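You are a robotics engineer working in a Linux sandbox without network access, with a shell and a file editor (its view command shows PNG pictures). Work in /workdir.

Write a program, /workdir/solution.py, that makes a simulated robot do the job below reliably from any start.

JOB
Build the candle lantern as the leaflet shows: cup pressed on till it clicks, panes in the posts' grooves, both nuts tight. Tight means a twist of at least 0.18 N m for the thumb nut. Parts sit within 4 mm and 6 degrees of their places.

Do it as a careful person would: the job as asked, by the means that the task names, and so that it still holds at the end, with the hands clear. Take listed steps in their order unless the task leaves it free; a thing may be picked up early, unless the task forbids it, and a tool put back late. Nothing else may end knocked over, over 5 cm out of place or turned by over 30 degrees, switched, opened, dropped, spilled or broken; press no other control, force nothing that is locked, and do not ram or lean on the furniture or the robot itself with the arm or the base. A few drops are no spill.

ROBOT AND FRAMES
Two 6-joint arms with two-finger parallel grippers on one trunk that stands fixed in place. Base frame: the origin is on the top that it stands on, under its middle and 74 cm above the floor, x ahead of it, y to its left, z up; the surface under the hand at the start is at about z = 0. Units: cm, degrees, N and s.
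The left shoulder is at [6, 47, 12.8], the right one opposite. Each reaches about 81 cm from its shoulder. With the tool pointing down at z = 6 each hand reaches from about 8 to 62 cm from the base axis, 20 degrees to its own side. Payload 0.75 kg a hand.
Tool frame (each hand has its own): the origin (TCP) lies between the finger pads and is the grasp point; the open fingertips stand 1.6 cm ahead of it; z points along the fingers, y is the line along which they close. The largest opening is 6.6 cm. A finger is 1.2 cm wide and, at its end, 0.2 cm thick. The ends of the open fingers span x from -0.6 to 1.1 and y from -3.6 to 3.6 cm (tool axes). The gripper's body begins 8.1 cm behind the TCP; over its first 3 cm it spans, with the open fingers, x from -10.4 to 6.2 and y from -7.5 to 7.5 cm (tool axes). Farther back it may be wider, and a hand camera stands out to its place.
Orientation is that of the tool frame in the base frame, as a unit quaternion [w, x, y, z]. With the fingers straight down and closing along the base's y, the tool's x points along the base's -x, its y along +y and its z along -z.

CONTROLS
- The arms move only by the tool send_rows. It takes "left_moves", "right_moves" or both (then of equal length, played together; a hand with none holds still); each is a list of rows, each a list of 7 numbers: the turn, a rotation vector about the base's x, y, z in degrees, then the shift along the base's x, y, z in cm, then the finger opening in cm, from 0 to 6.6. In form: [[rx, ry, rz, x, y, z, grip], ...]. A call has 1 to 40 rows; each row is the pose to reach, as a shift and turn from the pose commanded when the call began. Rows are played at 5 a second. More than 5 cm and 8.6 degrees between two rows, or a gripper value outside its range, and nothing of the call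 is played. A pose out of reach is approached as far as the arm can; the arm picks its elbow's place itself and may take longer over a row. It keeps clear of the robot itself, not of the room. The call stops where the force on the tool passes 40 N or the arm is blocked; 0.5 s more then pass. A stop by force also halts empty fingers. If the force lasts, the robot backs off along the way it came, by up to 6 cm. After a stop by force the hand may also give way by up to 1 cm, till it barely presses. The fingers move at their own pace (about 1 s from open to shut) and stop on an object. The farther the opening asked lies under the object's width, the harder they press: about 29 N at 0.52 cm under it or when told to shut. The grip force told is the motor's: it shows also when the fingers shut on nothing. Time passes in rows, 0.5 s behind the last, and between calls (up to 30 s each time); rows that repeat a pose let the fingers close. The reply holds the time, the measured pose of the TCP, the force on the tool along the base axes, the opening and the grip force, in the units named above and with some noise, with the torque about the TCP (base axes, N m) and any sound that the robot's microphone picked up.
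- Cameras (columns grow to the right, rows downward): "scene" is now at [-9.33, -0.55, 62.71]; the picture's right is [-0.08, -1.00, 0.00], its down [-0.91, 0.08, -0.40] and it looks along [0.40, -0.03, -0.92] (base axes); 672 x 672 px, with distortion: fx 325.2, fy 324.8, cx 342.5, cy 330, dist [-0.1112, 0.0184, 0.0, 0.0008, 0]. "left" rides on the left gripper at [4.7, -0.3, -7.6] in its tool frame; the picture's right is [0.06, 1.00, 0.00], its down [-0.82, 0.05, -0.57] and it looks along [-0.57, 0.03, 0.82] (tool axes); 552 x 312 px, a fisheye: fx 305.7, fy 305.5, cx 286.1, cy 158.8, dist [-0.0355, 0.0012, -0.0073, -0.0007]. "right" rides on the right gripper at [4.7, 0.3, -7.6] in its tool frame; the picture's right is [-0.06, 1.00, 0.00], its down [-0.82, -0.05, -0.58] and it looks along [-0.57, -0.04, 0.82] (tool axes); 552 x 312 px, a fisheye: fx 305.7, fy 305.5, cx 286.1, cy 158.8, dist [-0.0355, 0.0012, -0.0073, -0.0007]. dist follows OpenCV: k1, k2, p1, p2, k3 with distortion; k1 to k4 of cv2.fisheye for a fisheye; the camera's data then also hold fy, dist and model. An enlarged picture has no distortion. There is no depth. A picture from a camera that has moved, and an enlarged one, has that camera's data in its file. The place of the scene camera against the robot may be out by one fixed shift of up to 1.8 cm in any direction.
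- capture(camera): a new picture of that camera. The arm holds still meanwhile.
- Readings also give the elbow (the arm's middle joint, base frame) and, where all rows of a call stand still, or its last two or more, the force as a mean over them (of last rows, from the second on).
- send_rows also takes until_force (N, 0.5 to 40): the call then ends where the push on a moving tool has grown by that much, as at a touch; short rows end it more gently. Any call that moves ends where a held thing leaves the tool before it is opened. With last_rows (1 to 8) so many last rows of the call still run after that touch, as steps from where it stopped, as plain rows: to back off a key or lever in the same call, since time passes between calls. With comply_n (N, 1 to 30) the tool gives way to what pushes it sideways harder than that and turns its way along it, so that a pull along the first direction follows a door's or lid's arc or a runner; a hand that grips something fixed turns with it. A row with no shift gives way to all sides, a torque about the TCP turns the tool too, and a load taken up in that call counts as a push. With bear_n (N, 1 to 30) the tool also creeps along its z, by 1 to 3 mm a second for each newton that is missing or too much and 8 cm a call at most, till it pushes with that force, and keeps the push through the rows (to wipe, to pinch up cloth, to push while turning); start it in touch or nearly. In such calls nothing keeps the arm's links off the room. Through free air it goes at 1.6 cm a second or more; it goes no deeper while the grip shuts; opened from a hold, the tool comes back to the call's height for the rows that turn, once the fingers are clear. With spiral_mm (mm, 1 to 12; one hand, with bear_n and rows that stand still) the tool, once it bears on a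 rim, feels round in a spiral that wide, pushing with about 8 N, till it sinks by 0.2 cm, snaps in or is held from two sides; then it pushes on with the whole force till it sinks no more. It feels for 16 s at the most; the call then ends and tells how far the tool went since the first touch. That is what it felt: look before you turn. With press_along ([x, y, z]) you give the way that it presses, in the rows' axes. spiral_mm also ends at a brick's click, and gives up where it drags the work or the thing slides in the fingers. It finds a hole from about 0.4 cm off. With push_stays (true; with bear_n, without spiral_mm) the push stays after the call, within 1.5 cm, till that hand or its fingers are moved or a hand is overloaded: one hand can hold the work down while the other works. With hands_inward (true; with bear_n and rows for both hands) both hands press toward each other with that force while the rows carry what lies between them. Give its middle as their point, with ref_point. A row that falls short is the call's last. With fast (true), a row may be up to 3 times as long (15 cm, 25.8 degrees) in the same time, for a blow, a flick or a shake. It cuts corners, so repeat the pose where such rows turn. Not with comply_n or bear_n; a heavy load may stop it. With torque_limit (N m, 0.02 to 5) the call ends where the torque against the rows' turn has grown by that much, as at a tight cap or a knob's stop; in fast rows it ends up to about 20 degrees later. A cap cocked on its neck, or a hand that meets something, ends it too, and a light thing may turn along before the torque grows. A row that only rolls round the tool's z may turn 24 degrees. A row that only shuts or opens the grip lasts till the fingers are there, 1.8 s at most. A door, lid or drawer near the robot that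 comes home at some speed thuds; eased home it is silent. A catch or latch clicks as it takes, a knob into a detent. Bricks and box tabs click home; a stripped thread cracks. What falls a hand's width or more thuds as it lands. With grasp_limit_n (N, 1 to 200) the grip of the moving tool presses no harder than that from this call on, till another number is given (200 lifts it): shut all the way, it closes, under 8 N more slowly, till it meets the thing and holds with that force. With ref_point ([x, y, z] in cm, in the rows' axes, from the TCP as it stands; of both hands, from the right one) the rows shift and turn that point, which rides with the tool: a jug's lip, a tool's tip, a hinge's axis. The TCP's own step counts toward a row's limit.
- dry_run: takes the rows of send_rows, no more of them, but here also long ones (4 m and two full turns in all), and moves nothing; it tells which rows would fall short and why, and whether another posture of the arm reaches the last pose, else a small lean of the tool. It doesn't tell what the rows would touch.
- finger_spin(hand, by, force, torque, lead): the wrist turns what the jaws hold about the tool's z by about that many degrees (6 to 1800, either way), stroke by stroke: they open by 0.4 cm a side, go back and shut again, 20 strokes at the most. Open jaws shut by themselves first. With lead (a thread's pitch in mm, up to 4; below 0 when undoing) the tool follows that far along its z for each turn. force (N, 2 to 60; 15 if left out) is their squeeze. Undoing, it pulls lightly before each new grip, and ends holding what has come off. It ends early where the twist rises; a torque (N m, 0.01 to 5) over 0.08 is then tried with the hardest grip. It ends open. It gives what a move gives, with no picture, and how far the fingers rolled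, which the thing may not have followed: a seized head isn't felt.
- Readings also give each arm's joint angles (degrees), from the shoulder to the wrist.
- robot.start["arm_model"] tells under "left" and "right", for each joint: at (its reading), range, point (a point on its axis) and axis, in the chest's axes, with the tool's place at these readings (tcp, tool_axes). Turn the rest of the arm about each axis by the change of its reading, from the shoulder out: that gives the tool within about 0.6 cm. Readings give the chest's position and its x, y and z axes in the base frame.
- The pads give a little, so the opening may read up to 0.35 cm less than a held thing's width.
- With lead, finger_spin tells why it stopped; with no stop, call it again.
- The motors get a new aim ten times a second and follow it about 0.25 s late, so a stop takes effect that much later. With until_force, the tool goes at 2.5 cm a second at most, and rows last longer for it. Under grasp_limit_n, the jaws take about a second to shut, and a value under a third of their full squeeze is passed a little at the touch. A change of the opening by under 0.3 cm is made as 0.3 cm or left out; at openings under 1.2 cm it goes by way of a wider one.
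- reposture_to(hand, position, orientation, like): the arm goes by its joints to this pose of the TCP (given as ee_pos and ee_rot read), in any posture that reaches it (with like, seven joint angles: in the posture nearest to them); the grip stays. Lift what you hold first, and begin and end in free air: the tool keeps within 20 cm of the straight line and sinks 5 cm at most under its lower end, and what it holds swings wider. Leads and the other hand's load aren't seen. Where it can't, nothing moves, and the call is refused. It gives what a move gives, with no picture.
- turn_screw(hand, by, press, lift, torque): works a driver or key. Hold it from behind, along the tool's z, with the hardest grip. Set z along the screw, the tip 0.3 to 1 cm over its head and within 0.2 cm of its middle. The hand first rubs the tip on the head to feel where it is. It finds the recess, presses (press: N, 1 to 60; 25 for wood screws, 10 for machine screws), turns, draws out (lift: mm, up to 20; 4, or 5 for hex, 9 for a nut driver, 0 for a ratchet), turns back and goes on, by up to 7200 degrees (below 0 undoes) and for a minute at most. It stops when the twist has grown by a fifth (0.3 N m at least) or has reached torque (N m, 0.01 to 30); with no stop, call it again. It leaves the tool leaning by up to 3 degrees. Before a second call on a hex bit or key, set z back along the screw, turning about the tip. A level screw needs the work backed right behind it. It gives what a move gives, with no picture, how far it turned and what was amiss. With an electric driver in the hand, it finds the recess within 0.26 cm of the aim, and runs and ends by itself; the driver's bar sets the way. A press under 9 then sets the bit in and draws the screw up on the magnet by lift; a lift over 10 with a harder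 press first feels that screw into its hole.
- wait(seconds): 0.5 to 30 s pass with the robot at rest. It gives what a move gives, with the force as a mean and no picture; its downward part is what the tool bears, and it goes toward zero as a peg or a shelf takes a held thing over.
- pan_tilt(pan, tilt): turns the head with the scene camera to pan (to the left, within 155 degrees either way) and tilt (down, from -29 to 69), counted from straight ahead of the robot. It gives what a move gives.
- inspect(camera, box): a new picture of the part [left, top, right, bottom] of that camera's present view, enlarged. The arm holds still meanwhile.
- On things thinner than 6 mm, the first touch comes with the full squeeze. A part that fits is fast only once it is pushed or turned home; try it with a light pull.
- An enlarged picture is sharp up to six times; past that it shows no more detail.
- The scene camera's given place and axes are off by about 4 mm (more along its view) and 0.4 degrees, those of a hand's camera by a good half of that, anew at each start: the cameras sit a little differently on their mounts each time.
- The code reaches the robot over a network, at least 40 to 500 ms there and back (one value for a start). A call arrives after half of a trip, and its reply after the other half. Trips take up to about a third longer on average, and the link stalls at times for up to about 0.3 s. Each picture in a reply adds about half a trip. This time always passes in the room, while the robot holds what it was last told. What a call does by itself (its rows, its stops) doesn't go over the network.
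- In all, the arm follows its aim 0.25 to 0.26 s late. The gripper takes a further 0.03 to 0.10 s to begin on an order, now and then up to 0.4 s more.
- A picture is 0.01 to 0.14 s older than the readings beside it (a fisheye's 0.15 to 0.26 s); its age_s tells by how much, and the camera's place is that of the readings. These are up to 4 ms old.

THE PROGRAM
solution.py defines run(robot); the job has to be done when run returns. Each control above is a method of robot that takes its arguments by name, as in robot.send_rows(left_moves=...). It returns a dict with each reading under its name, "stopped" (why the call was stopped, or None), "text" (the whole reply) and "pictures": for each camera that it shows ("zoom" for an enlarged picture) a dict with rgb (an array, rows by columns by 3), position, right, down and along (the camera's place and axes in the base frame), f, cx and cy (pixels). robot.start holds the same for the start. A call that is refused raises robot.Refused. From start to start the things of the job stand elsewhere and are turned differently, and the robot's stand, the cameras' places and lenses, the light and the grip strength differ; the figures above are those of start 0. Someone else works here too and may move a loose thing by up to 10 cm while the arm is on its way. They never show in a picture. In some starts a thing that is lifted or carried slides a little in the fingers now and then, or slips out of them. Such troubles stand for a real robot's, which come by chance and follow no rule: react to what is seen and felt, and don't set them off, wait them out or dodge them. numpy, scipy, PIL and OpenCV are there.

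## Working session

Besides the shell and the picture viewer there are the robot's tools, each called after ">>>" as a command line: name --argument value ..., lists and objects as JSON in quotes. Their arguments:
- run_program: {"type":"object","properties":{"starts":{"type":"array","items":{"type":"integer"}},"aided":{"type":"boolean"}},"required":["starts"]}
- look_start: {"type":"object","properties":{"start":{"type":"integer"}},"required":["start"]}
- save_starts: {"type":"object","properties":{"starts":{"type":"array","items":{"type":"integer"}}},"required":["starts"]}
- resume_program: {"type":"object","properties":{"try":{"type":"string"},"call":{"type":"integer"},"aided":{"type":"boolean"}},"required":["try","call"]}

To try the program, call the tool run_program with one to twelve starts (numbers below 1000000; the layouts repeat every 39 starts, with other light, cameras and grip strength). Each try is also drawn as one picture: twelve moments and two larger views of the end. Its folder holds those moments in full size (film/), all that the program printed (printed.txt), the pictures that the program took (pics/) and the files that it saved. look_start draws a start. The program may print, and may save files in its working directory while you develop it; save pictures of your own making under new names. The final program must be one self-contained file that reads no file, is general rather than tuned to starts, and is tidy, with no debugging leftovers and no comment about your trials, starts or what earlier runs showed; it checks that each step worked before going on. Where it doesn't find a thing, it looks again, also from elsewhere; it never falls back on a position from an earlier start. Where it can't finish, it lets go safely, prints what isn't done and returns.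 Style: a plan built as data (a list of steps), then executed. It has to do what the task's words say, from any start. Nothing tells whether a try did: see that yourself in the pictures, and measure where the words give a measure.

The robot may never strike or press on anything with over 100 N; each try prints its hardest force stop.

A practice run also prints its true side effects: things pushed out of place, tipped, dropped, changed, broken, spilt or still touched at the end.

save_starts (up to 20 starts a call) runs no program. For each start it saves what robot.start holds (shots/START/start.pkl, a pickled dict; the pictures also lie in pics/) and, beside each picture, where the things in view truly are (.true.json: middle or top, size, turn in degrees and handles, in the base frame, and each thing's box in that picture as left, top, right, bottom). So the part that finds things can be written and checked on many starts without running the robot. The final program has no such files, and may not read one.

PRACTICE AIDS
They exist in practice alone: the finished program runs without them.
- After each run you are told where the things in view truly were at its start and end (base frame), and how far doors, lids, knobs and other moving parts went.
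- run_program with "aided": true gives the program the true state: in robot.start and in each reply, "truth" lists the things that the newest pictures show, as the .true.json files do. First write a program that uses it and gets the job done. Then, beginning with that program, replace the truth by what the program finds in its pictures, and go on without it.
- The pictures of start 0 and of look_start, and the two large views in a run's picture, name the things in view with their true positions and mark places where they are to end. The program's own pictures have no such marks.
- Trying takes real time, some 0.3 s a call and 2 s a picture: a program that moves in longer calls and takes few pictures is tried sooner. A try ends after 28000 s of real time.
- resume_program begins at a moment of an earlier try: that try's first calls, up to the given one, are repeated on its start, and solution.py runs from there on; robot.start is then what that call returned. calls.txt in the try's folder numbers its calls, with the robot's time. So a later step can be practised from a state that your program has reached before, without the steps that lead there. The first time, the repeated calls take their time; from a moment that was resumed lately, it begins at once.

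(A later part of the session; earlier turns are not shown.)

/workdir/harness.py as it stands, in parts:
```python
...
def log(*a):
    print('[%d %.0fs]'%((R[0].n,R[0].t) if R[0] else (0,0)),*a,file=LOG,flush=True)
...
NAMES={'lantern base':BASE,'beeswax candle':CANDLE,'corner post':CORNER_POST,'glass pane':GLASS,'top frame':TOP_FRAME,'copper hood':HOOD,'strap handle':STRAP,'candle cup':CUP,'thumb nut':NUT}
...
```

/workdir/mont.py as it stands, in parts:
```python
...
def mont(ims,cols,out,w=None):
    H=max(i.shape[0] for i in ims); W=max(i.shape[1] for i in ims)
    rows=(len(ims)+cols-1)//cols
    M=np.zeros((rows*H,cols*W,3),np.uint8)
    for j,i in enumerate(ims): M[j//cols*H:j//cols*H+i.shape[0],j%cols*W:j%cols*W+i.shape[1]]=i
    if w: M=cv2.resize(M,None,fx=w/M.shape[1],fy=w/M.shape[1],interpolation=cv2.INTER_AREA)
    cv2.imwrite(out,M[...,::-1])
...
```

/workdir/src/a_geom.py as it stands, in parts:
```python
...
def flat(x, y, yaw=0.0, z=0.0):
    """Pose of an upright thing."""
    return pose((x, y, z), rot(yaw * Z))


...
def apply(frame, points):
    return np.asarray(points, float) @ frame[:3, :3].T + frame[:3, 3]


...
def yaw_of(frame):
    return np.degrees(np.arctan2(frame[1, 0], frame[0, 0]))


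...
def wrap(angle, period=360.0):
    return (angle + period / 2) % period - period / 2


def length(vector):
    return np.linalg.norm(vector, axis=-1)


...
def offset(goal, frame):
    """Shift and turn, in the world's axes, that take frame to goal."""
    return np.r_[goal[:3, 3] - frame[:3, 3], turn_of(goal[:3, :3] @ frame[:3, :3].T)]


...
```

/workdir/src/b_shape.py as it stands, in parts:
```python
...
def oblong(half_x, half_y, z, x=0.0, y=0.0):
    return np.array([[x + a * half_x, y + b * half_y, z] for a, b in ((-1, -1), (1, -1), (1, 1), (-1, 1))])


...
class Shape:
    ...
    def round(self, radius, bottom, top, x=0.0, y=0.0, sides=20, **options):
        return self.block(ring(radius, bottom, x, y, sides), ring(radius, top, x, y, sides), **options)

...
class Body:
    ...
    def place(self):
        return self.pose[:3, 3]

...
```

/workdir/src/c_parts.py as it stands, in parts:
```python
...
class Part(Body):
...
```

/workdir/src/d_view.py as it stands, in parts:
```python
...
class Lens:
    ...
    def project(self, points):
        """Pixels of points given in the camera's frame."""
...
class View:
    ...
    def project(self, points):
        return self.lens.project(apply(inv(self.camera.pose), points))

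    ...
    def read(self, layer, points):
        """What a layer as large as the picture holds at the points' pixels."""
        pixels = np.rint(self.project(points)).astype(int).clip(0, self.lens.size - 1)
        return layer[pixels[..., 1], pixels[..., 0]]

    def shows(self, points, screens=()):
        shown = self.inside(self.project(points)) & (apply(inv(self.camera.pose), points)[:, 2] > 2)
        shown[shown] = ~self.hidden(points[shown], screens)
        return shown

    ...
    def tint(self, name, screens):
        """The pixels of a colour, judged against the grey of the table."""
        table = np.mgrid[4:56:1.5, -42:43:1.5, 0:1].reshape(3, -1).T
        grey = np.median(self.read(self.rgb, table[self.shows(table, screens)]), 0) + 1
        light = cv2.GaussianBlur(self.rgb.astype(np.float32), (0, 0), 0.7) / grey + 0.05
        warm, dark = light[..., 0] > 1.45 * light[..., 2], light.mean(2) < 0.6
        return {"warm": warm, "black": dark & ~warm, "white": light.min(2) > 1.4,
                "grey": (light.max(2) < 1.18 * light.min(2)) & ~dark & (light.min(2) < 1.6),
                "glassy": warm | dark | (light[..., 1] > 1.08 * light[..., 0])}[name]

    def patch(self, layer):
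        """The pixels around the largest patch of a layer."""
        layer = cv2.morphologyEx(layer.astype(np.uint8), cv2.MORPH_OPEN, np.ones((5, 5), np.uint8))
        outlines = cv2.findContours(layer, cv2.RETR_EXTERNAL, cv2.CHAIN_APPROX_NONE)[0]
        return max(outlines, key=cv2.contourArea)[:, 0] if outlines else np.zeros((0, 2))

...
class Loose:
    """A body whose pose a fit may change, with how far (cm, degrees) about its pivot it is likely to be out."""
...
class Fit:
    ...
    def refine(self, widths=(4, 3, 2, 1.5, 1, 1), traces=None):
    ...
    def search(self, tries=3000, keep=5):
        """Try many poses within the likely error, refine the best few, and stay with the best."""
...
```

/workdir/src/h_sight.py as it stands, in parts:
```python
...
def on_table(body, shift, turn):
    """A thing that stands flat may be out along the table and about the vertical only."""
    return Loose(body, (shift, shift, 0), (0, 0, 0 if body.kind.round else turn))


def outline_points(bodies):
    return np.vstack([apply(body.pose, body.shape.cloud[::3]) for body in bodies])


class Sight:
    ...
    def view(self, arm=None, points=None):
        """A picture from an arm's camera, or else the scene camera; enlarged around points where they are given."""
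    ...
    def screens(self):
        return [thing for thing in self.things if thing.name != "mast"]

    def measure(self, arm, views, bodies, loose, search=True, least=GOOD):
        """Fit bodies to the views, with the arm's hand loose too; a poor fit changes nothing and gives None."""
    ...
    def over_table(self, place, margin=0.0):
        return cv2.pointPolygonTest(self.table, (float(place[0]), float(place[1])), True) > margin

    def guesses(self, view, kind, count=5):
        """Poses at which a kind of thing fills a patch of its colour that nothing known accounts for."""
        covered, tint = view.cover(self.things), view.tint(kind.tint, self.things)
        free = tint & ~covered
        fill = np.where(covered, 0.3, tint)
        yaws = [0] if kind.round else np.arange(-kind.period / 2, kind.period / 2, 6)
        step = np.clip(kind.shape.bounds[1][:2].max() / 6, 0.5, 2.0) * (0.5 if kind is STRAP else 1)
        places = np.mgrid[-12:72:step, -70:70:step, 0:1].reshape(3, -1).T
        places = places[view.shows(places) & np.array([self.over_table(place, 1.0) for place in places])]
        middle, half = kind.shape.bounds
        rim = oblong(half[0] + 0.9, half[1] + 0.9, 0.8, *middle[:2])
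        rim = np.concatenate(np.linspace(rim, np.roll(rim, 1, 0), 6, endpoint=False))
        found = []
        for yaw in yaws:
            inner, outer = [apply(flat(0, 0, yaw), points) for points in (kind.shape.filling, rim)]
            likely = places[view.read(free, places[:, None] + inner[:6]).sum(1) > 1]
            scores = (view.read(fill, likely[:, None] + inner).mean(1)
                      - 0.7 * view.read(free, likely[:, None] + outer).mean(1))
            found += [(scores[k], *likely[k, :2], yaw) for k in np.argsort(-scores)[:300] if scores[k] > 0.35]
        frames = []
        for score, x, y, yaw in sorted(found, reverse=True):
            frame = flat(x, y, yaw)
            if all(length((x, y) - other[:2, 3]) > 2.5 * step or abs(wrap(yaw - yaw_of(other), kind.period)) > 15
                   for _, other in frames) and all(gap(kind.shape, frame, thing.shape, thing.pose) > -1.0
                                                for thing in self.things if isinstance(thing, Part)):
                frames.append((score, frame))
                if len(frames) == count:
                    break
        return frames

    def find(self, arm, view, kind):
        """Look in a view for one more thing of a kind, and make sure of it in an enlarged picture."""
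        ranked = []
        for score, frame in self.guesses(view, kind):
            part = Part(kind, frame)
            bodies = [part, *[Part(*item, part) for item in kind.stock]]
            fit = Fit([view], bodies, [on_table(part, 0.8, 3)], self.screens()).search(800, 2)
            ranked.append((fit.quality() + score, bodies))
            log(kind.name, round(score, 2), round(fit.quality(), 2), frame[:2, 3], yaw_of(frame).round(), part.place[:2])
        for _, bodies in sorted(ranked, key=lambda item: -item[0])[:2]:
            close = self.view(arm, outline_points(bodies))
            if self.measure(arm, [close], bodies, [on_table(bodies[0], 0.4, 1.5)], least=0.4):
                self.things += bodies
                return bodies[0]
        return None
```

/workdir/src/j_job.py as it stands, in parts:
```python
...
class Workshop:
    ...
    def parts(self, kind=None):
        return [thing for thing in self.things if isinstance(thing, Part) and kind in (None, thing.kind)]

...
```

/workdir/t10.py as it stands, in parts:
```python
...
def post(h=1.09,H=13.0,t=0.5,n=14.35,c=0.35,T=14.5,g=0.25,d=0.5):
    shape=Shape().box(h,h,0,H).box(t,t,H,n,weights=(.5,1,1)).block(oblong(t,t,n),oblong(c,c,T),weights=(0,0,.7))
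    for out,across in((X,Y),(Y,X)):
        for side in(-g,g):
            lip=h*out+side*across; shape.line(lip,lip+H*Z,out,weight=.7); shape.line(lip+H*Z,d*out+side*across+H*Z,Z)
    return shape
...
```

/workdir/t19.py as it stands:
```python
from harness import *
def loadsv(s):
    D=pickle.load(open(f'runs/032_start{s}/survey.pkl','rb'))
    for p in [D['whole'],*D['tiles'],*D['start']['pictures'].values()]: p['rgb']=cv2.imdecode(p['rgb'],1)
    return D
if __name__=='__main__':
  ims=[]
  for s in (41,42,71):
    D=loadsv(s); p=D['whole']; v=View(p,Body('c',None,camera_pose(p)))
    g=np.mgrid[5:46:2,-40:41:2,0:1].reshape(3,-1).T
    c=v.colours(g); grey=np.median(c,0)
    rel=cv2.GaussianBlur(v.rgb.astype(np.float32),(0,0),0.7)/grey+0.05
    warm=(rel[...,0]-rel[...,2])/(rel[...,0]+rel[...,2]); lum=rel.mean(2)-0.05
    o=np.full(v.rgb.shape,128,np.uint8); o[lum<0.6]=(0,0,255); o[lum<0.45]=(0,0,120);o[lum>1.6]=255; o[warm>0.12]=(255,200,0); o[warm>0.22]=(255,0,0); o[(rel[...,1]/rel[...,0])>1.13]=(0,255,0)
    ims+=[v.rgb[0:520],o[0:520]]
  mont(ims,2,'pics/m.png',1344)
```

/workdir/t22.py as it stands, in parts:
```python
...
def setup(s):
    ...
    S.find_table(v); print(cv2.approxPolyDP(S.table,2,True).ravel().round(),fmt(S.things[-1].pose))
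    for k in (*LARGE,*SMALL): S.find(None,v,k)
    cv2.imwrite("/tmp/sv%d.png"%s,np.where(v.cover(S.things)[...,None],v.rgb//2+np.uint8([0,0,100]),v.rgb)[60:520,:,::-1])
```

```bash
cd /workdir && python - <<'EOF'
p='src/h_sight.py'; s=open(p).read()
s=s.replace('''            scores = (view.read(fill, likely[:, None] + inner).mean(1)
                      - 0.7 * view.read(free, likely[:, None] + outer).mean(1))
''','''            in_front = 0.1 + ((likely - view.camera.place)[:, :2] @ outer[:, :2].T < 0)
            scores = (view.read(fill, likely[:, None] + inner).mean(1)
                      - np.sum(view.read(free, likely[:, None] + outer) * in_front, 1) / in_front.sum(1))
''')
s=s.replace("if scores[k] > 0.35]","if scores[k] > 0.45]")
s=s.replace("def guesses(self, view, kind, count=5):","def guesses(self, view, kind, count=6):")
s=s.replace("self.over_table(place, 1.0)","self.over_table(place, 2.0)")
a=s.index('    def find(self, arm, view, kind):')
s=s[:a]+'''    def find(self, arm, view, kind):
        """Look in a view for one more thing of a kind; a small one is made sure of in an enlarged picture."""
        ranked = []
        for score, frame in self.guesses(view, kind):
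            part = Part(kind, frame)
            bodies = [part, *[Part(*item, part) for item in kind.stock]]
            quality = Fit([view], bodies, [on_table(part, 0.8, 3)], self.screens()).search(800, 2).quality()
            if quality > 0.42:
                ranked.append((quality + score / 2, bodies))
            log(kind.name, round(score, 2), round(quality, 2), frame[:2, 3], yaw_of(frame).round(), part.place[:2])
        for _, bodies in sorted(ranked, key=lambda item: -item[0])[:2]:
            if kind in LARGE or self.measure(arm, [self.view(arm, outline_points(bodies))], bodies,
                                             [on_table(bodies[0], 0.4, 1.5)]):
                self.things += bodies
                return bodies[0]
        return None

    def find_head(self, anchors):
        """Correct the scene camera's height and lean by how the large things stand on the table."""
        views = [self.view(None, outline_points([anchor])) for anchor in anchors]
        for _ in range(3):
            loose = [Loose(self.head, (0, 0, 0.8), (0.5, 0.5, 0)), *[on_table(anchor, 1, 1) for anchor in anchors]]
            fit = Fit(views, anchors, loose, self.screens()).refine((6, 4, 3, 2, 1.5, 1))
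        return fit.quality()

    def find_grooves(self, view, post):
        """Of a post's four ways round, take the one whose grooves the picture shows."""
        first, shown = post.local, []
        for turn in range(0, 360, 90):
            post.local = first @ flat(0, 0, turn)
            loose = Loose(post, 0.05, 0.5)
            fit = Fit([view], [post], [loose], self.screens()).refine((2, 1.5, 1))
            shown.append(fit.support[post] - 0.35 * fit.seen[post])
        post.local = first @ flat(0, 0, 90 * np.argmax(shown))
        log('grooves', np.array(shown), yaw_of(post.pose))
'''
open(p,'w').write(s)
EOF
python - <<'EOF'
s=open('/workdir/t22.py').read()
s=s.replace("    for k in (*LARGE,*SMALL): S.find(None,v,k)\n","""    big=[S.find(None,v,k) for k in LARGE]; h=S.head.pose; print('head',S.find_head(big),offset(S.head.pose,h))
    z=S.view(None,outline_points(shop.parts(CORNER_POST)))
    for p in shop.parts(CORNER_POST): S.find_grooves(z,p)
    for k in SMALL: S.find(None,v,k)
    for p in shop.parts():
        tr=[t for t in D['truth'] if NAMES[t['name']] is p.kind]
        if tr: t=min(tr,key=lambda t:length(t['centre'][:2]-p.place[:2])); print(p.name,(p.place[:2]-t['centre'][:2]).round(1),'' if p.kind.round else round(wrap(yaw_of(p.pose)-t['yaw'],p.kind.period)),end='; ')
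    print()
""")
open('/workdir/t22.py','w').write(s)
EOF
python t22.py 39 41 42 71 | cut -c1-600 | grep "rack\|^head\|^frame\|grooves\|FAIL"
```

```text
[0 0s] post rack 0.85 0.26 [ 32.   -27.83] -6.0 [ 32.65 -28.49]
[0 0s] post rack 0.84 0.74 [37.5 23.5] 0.0 [38.2  26.86]
[0 0s] post rack 0.83 0.2 [ 24.67 -66.33] -90.0 [ 25.13 -66.9 ]
[0 0s] post rack 0.74 0.39 [37.5 23.5] -18.0 [37.18 26.24]
[0 0s] post rack 0.72 0.34 [43. 40.] -54.0 [43.04 39.68]
[0 0s] post rack 0.67 0.15 [ 24.67 -68.17] -72.0 [ 26.41 -67.38]
[0 0s] pane rack 0.85 0.18 [ 24.67 -68.33] -84.0 [ 24.8  -69.18]
[0 0s] pane rack 0.83 0.29 [68.   53.33] -66.0 [69.09 52.63]
[0 0s] pane rack 0.8 0.17 [ 26.33 -68.33] 78.0 [ 25.54 -69.25]
[0 0s] pane rack 0.8 0.3 [68. 55.] -48.0 [67.72 56.09]
[0 0s] pane rack 0.77 0.14 [ 26.33 -68.33] -66.0 [ 28.63 -67.67]
[0 0s] pane rack 0.75 0.27 [69.67 51.67] -90.0 [70.09 51.58]Traceback (most recent call last):
  File "/workdir/t22.py", line 27, in <module>
    big=[S.find(None,v,k) for k in LARGE]; h=S.head.pose; print('head',S.find_head(big),offset(S.head.pose,h))
                                                                       ~~~~~~~~~~~^^^^^
  File "/workdir/src/h_sight.py", line 131, in find_head
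    views = [self.view(None, outline_points([anchor])) for anchor in anchors]
                             ~~~~~~~~~~~~~~^^^^^^^^^^
  File "/workdir/src/h_sight.py", line 11, in outline_points
    return np.vstack([apply(body.pose, body.shape.cloud[::3]) for body in bodies])
                            ^^^^^^^^^
AttributeError: 'NoneType' object has no attribute 'pose'
```

```bash
cd /workdir && cat > t23.py <<'EOF'
from t22 import *
ims=[]
for s in (39,41,42,71):
    D,shop,S,v=setup(s)
    table = np.mgrid[4:56:1.5, -42:43:1.5, 0:1].reshape(3, -1).T
    grey = np.median(v.read(v.rgb, table[v.shows(table, S.things)]), 0) + 1
    light = cv2.GaussianBlur(v.rgb.astype(np.float32), (0, 0), 0.7) / grey + 0.05
    c=np.mean([t['centre'] for t in D['truth'] if 'pane' in t['name']],0); x,y=v.project(c).astype(int)
    m=np.dstack([light[...,0]>1.2*light[...,2],light[...,1]>1.07*light[...,0],light.mean(2)<0.6]).astype(np.uint8)*255
    for im in(v.rgb,m,np.dstack([v.tint('grey',S.things)]*3).astype(np.uint8)*255): ims.append(cv2.resize(im[y-60:y+60,x-80:x+80],None,fx=2.5,fy=2.5) if len(ims)%3<2 else cv2.resize(im[70:574],(400,300)))
mont(ims,3,'/workdir/pics/m.png',1200)
EOF
python t23.py
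```

```text
(no output)
```

View /workdir/pics/m.png

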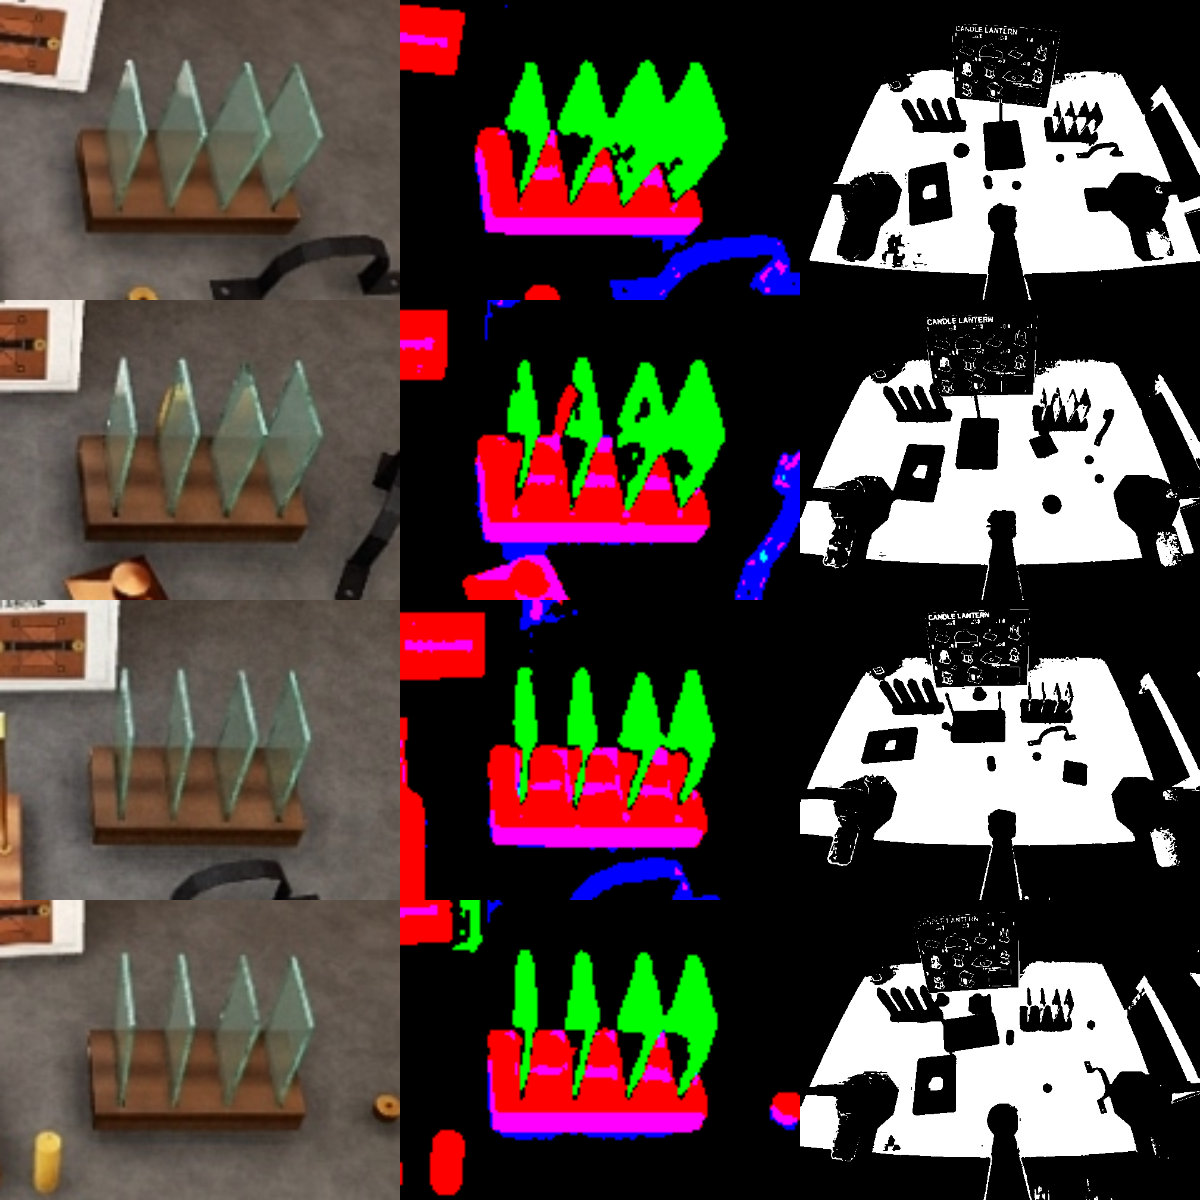

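```bash
cd /workdir && python - <<'EOF'
p='src/d_view.py'; s=open(p).read()
s=s.replace('''"glassy": warm | dark | (light[..., 1] > 1.08 * light[..., 0])}[name]''','''"glassy": (light[..., 0] > 1.2 * light[..., 2]) | (light[..., 1] > 1.07 * light[..., 0])}[name]''')
s=s.replace("np.ones((5, 5), np.uint8))\n        outlines","np.ones((7, 7), np.uint8))\n        outlines")
open(p,'w').write(s)
p='src/h_sight.py'; s=open(p).read()
s=s.replace("def guesses(self, view, kind, count=6):","def guesses(self, view, kind, count=14):")
s=s.replace('''            log(kind.name, round(score, 2), round(quality, 2), frame[:2, 3], yaw_of(frame).round(), part.place[:2])
''','''            log(kind.name, round(score, 2), round(quality, 2), frame[:2, 3], yaw_of(frame).round(), part.place[:2])
            if quality > 0.8:
                break
''')
s=s.replace('''            if all(length((x, y) - other[:2, 3]) > 2.5 * step or abs(wrap(yaw - yaw_of(other), kind.period)) > 15
                   for _, other in frames) and all(gap(kind.shape, frame, thing.shape, thing.pose) > -1.0
                                                for thing in self.things if isinstance(thing, Part)):
                frames.append((score, frame))
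''','''            if any(length((x, y) - other[:2, 3]) < 2.2 and abs(wrap(yaw - yaw_of(other), kind.period)) < 15
                   for _, other in frames):
                continue
            if (all(self.over_table(point) for point in apply(frame, oblong(*half[:2], 0)))
                    and all(gap(kind.shape, frame, thing.shape, thing.pose) > -1.0 for thing in standing)):
                frames.append((score, frame))
''')
s=s.replace('''        frames = []
        for score''','''        frames, standing = [], [thing for thing in self.things if isinstance(thing, Part)]
        for score''')
open(p,'w').write(s)
EOF
time python t22.py 39 41 42 71 | cut -c1-600 | grep "pane rack 0... 0.[4-9]\|^head\|^frame\|grooves\|FAIL"
```

```text
[0 0s] pane rack 0.82 0.63 [ 34.67 -26.67] -12.0 [ 36.12 -27.23]
[0 0s] pane rack 0.69 0.67 [ 34.67 -26.67] 6.0 [ 36.22 -27.26]
head 0.8487351110706137 [-0.    0.   -0.16 -0.08 -0.19 -0.  ]
[5 0s] grooves [ 69.6  105.55 145.85 109.1 ] -179.84328810016467
[5 0s] grooves [ 81.66  64.11 102.7  120.23] -89.8432881001647
[5 0s] grooves [88.17 69.2  49.26 68.3 ] 0.15671189983532163
[5 0s] grooves [52.39 37.84 77.88 92.38] -89.8432881001647
frame [ 0.9 -0.2] 0; base [ 0.9 -0.2] 0; post [ 0.9 -0.2] 0; post [ 0.9 -0.2] 0; post [ 0.9 -0.2] 0; post [ 0.9 -0.2] 0; pane [ 1.  -0.4] 0; pane [ 1.  -0.2] 0; pane [ 1.  -0.4] 0; pane [ 1.  -0.4] 0; hood [ 0.9 -0.3] 0; strap [ 1.  -0.4] 0; cup [ 0.9 -0.2] ; candle [ 0.9 -0.2] ; nut [ 0.9 -0.3] ; nut [ 1.  -0.3] ; 
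[11 0s] pane rack 0.87 0.65 [ 39.67 -21.67] -6.0 [ 40.81 -22.18]
[11 0s] pane rack 0.82 0.4 [ 38. -20.] -18.0 [ 39.72 -21.81]
head 0.8571131714360914 [ 0.    0.   -0.69  0.01  0.05 -0.  ]
[16 0s] grooves [ 77.01 112.36 152.2  114.59] -179.70866277750525
[16 0s] grooves [ 78.91  63.07 102.15 117.94] -89.70866277750528
[16 0s] grooves [83.54 64.74 46.58 65.37] 0.29133722249474214
[16 0s] grooves [ 68.48  53.46  92.28 107.19] -89.70866277750528
[20 0s] look - FAIL candle 0.36/121 | hand  | candle [0. 0. 0. 0. 0. 0.] 0.5s
[21 0s] look - FAIL candle 0.30/101 | hand  | candle [0. 0. 0. 0. 0. 0.] 0.4s
frame [-0.5  0.2] 1; base [-0.4  0.2] 0; post [-0.5  0.3] 0; post [-0.5  0.3] 0; post [-0.5  0.3] 0; post [-0.5  0.3] 0; pane [-0.2  0.1] 0; pane [-0.2  0.3] 0; pane [-0.3  0.1] 0; pane [-0.3  0.1] 0; hood [-0.3  0.2] 0; strap [-0.3  0.2] 0; cup [-0.3  0.1] ; nut [-0.3  0.2] ; nut [-0.3  0.1] ; 
[23 0s] pane rack 0.94 0.69 [ 44.67 -16.67] 0.0 [ 45.01 -17.13]
[23 0s] pane rack 0.77 0.52 [ 41.33 -16.67] -6.0 [ 44.12 -16.96]
[23 0s] pane rack 0.71 0.4 [ 43.   -18.33] -24.0 [ 43.53 -17.46]
[23 0s] pane rack 0.68 0.55 [ 43. -15.] 12.0 [ 44.62 -16.95]
[23 0s] pane rack 0.68 0.5 [ 41.33 -16.67] 12.0 [ 44.32 -16.94]
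[23 0s] pane rack 0.67 0.65 [ 43. -15.] -6.0 [ 44.93 -17.07]
[23 0s] pane rack 0.65 0.59 [ 43.   -18.33] 12.0 [ 44.78 -17.06]
head 0.8405980387552361 [-0.   -0.   -0.16  0.14 -0.19  0.  ]
[28 0s] grooves [ 57.96  91.93 131.83  96.57] 179.80529895545016
[28 0s] grooves [ 77.05  62.85 101.38 115.84] -90.19470104454987
[28 0s] grooves [82.75 63.26 45.21 64.69] -0.19470104454986137
[28 0s] grooves [ 71.8   58.65  97.2  110.21] -90.19470104454987
frame [-0.1  0.2] 0; base [-0.3  0.1] 0; post [-0.2  0.1] 0; post [-0.2  0.1] 0; post [-0.2  0.1] 0; post [-0.1  0.1] 0; pane [-0.3 -0. ] 0; pane [-0.3  0.2] 0; pane [-0.3 -0. ] 0; pane [-0.2 -0. ] 0; hood [-0.4  0.1] 0; strap [-0.3  0.1] 0; cup [-0.2  0.1] ; candle [-0.3  0.2] ; nut [-0.3  0.2] ; nut [-0.2  0.2] ; 
[34 0s] pane rack 0.88 0.5 [ 39.67 -16.67] -12.0 [ 41.36 -17.12]
[34 0s] pane rack 0.74 0.63 [ 41.33 -15.  ] -6.0 [ 41.82 -17.17]
[34 0s] pane rack 0.73 0.64 [ 39.67 -16.67] 6.0 [ 41.81 -17.26]
[34 0s] pane rack 0.64 0.54 [ 36.33 -16.67] 0.0 [ 40.64 -17.  ]
head 0.8285003751034443 [ 0.    0.   -1.31 -0.11  0.02 -0.  ]
[39 0s] grooves [ 65.8  100.99 140.46 103.63] -179.40694538547137
[39 0s] grooves [ 79.12  63.75 102.49 117.79] -89.4069453854714
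[39 0s] grooves [94.15 74.51 55.2  74.95] 0.5930546145286152
[39 0s] grooves [ 71.45  56.12  96.47 111.32] -89.4069453854714
frame [-0. -0.] 0; base [0.1 0.1] 1; post [-0.1  0.2] 1; post [-0.1  0.2] 1; post [-0.2  0.2] 1; post [-0.2  0.2] 1; pane [ 0.4 -0. ] 0; pane [0.4 0.2] 0; pane [ 0.4 -0. ] 0; pane [ 0.3 -0. ] 0; hood [0.1 0.2] 0; strap [ 0.5 -0.2] 0; cup [0.  0.2] ; candle [ 0.3 -0. ] ; nut [0.5 0. ] ; nut [ 0.3 -0.1] ; 
real	0m47.898s
user	0m57.374s
sys	0m1.032s
```

```bash
cd /workdir && grep -h "EXTRA\|STOPPED" runs/0*/log.txt | sed 's/^\[[0-9]* [0-9]*s\] //' | cut -c1-220 | sort | uniq -c | sort -rn | head -20; grep -B12 -A6 "snap" runs/019_start5/log.txt | cut -c1-200 | head -50; tail -30 runs/030_start5/log.txt | cut -c1-180
```

```text
      1 STOPPED stopped in row 7 (right hand): the torque grew by the amount asked; the commanded pose is now the measured one
      1 STOPPED stopped in row 3 (right hand): the force on the tool passed its limit at 48 N (the readings are from after the stop); the commanded pose is now the measured one
      1 STOPPED stopped in row 3 (right hand): the force on the tool passed its limit at 40 N (the readings are from after the stop); the commanded pose is now the measured one
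      1 EXTRA ['stops so far: 1, the hardest at 48 N', 'stopped in row 3 (right hand): the force on the tool passed its limit at 48 N (the readings are from after the stop); the commanded pose is now the measured one']
      1 EXTRA ['stops so far: 1, the hardest at 40 N', 'stopped in row 3 (right hand): the force on the tool passed its limit at 40 N (the readings are from after the stop); the commanded pose is now the measured one']
      1 EXTRA ['stopped in row 7 (right hand): the torque grew by the amount asked; the commanded pose is now the measured one']
      1 EXTRA ['right hand out of reach, approached as far as the arm can: row 2 (row 2: joint 6 at its end (1 is at the shoulder); short by 0.1 cm and 11.0 degrees)']
      1 EXTRA ['heard: snap']
      1 EXTRA ['fingers rolled: 123.0', 'strokes: 5']
[165 245s]    nudge [-0.04  0.04 -0.2 ] gone [-0.    0.04  0.  ] miss [-0.07  0.02 -0.68] [-0.11  0.28  0.19] F [ -3.4 -11.5   2.8]
[166 246s]    nudge [-0.04  0.01 -0.2 ] gone [ 0.    0.04 -0.  ] miss [-0.08 -0.02 -0.68] [-0.36  0.4   0.04] F [-1.4 -8.3  7.1]
[167 247s]    nudge [-0.05 -0.01 -0.2 ] gone [0.01 0.04 0.01] miss [-0.09 -0.06 -0.69] [-0.17  0.37  0.04] F [-1.9 -9.3  7.1]
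[168 248s]    nudge [-0.05 -0.04 -0.2 ] gone [-0.    0.03 -0.02] miss [-0.08 -0.09 -0.67] [-0.77  0.34  0.02] F [ 0.  -5.6  9.5]
[169 249s]    nudge [-0.05 -0.05 -0.2 ] gone [-0.01  0.01 -0.01] miss [-0.07 -0.1  -0.66] [-0.5   0.16 -0.06] F [ -2.5 -14.3   7.6]
[170 250s]    nudge [-0.04 -0.06 -0.2 ] gone [-0.  0.  0.] miss [-0.07 -0.11 -0.66] [-0.34  0.14 -0.06] F [ -3.7 -12.5   9.3]
[171 252s]    nudge [-0.04 -0.06 -0.2 ] gone [ 0.  0. -0.] miss [-0.07 -0.11 -0.66] [-0.34  0.14 -0.13] F [ 2.7  5.5 11.8]
[172 253s]    nudge [-0.04 -0.06 -0.2 ] gone [-0.01  0.01 -0.  ] miss [-0.07 -0.11 -0.66] [-0.62  0.17  0.2 ] F [ 2.6  4.1 12. ]
[173 254s]    nudge [-0.04 -0.07 -0.2 ] gone [ 0.01 -0.   -0.01] miss [-0.07 -0.11 -0.65] [-0.65  0.18  0.2 ] F [ -2.4 -11.9  14.6]
[174 255s]    nudge [-0.04 -0.07 -0.2 ] gone [-0. -0. -0.] miss [-0.07 -0.11 -0.65] [-0.45  0.09  0.04] F [-0.8 -3.1 18.4]
[175 256s]    nudge [-0.04 -0.07 -0.2 ] gone [-0.  0. -0.] miss [-0.07 -0.11 -0.65] [-0.45  0.08  0.02] F [ 3.8  5.8 19.5]
[176 257s]    nudge [-0.04 -0.07 -0.2 ] gone [-0.01  0.   -0.  ] miss [-0.06 -0.11 -0.65] [-1.03  0.27  0.02] F [ 4.   8.5 16.4]
[177 259s] EXTRA ['heard: snap']
[177 259s]    nudge [-0.04 -0.07 -0.2 ] gone [ 0.03 -0.05 -0.13] miss [-0.09 -0.06 -0.52] [-0.55  0.39  0.01] F [ -2.  -12.3  19. ]
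[178 260s]    nudge [-0.05 -0.03 -0.2 ] gone [ 0.   -0.01 -0.01] miss [-0.09 -0.05 -0.51] [-0.23  0.22  0.02] F [ -2.4 -11.9  20.4]
[179 261s]    nudge [-0.05 -0.03 -0.2 ] gone [ 0.01  0.02 -0.12] miss [-0.09 -0.08 -0.39] [-0.33  0.15  0.03] F [ 1.1 -1.3 24.4]
[180 262s]    nudge [-0.06 -0.05 -0.2 ] gone [ 0.    0.02 -0.12] miss [-0.1  -0.1  -0.27] [-0.86  0.42  0.01] F [ 4.   8.2 25.7]
[181 263s]    nudge [-0.06 -0.06 -0.2 ] gone [-0.   -0.01 -0.01] miss [-0.09 -0.08 -0.26] [-0.63  0.17  0.03] F [ -2.4 -12.6  21.1]
[182 264s]    nudge [-0.06 -0.05 -0.2 ] gone [-0.01 -0.02 -0.01] miss [-0.08 -0.06 -0.25] [ 0.02 -0.06  0.03] F [ -3.  -12.9  22.3]
[788 1157s]    truth thumb nut [43.1, -49.9, 0.8] 27.0 0 [0.0, 1.6]
[788 1157s] (8.53 -0.00 17.25 y149.7 l0.4) (8.42 -0.09 19.38 y-0.4 l179.9)
[791 1163s] SAVED 
[793 1166s] 24 w 2.4 M [0.51, 0.07, 0.03] F [ 0.7 -6.1 -2.7] q [ 0.04  0.07 -0.05 -0.16  0.3  39.72] None
[795 1170s] 25 w 2.35 M [0.38, 0.14, 0.03] F [-0.5 -4.9 -1.1] q [-0.08  0.17  0.07 -0.17  0.2  39.48] None
[797 1174s] 26 w 2.4 M [0.07, 0.16, 0.02] F [0.1 0.  0.2] q [ 0.02  0.14 -0.13 -0.14  0.18 39.69] None
[799 1178s] 27 w 2.38 M [0.33, -0.06, 0.07] F [-0.3 -1.4  0.8] q [ 0.04  0.15 -0.09 -0.17  0.14 39.37] None
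[802 1180s] look r OK nut 0.74/95 base 0.74/221 candle 0.00/0 post 0.00/0 pane 0.00/0 post 0.00/0 pane 0.00/0 post 0.69/53 pane 0.00/0 post 0.75/77 pane 0.92/28 frame 0.73/300 hood
[802 1180s]    truth lantern base [17.9, -6.5, 9.5] -150.0 0 [0.0, 19.0]
[802 1180s]    truth thumb nut [10.6, -10.8, 17.9] -62.0 0 [17.1, 18.7]
[802 1180s]    truth thumb nut [43.1, -49.9, 0.8] 27.0 0 [0.0, 1.6]
[802 1180s] (8.52 -0.01 17.16 y149.7 l0.5) (8.36 0.04 19.27 y-0.2 l179.6)
[804 1184s] SAVED 
[806 1187s] 28 w 2.35 M [0.09, 0.0, 0.06] F [ 1.2 -2.1  0.1] q [ 0.23  0.04  0.01 -0.45 -0.06 39.6 ] None
[808 1191s] 29 w 2.42 M [0.25, -0.03, 0.09] F [-0.1 -1.2  0.4] q [ 0.12  0.11 -0.02 -0.25 -0.   39.58] None
[810 1196s] 30 w 2.34 M [0.17, 0.01, 0.02] F [-1.   1.8  0.1] q [ 0.19  0.07  0.09 -0.13 -0.18 39.29] None
[812 1201s] 31 w 2.4 M [0.2, 0.17, 0.05] F [-0.2  0.2 -0.4] q [ 0.27  0.26  0.01 -0.26  0.04 39.62] None
[815 1203s] look r OK nut 0.71/83 base 0.74/220 candle 0.00/0 post 0.00/0 pane 0.00/0 post 0.00/0 pane 0.00/0 post 0.64/53 pane 0.00/0 post 0.77/77 pane 0.89/28 frame 0.42/288 hood
[815 1203s]    truth lantern base [17.9, -6.5, 9.5] -150.0 0 [0.0, 19.0]
[815 1203s]    truth thumb nut [10.5, -10.8, 17.8] -15.0 0 [17.0, 18.6]
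[815 1203s]    truth thumb nut [43.1, -49.9, 0.8] 27.0 0 [0.0, 1.6]
[815 1203s] (8.51 -0.01 17.09 y149.7 l0.5) (8.48 0.01 19.16 y0.2 l179.3)
[816 1206s] SAVED 
[818 1209s] 32 w 2.34 M [0.53, -0.06, 0.12] F [-0.2 -7.5 -1.2] q [ 0.15  0.3  -0.23 -0.22  0.42 39.03] None
[820 1215s] STOPPED stopped in row 7 (right hand): the torque grew by the amount asked; the commanded pose is now the measured one
[820 1215s] EXTRA ['stopped in row 7 (right hand): the torque grew by the amount asked; the commanded pose is now the measured one']
[820 1215s] 33 w 2.29 M [0.37, -0.1, -0.12] F [-1.5 -1.5  3.4] q [ 0.68  0.12  0.13  0.17  0.49 31.14] stopped in row 7 (right hand): the torque grew by the amount asked; the comma
[821 1215s]    truth lantern base [17.9, -6.6, 9.5] -150.0 0 [0.0, 19.0]
[821 1215s]    truth thumb nut [10.5, -10.9, 17.8] -127.0 0 [17.0, 18.6]
[821 1215s] SAVED 
```

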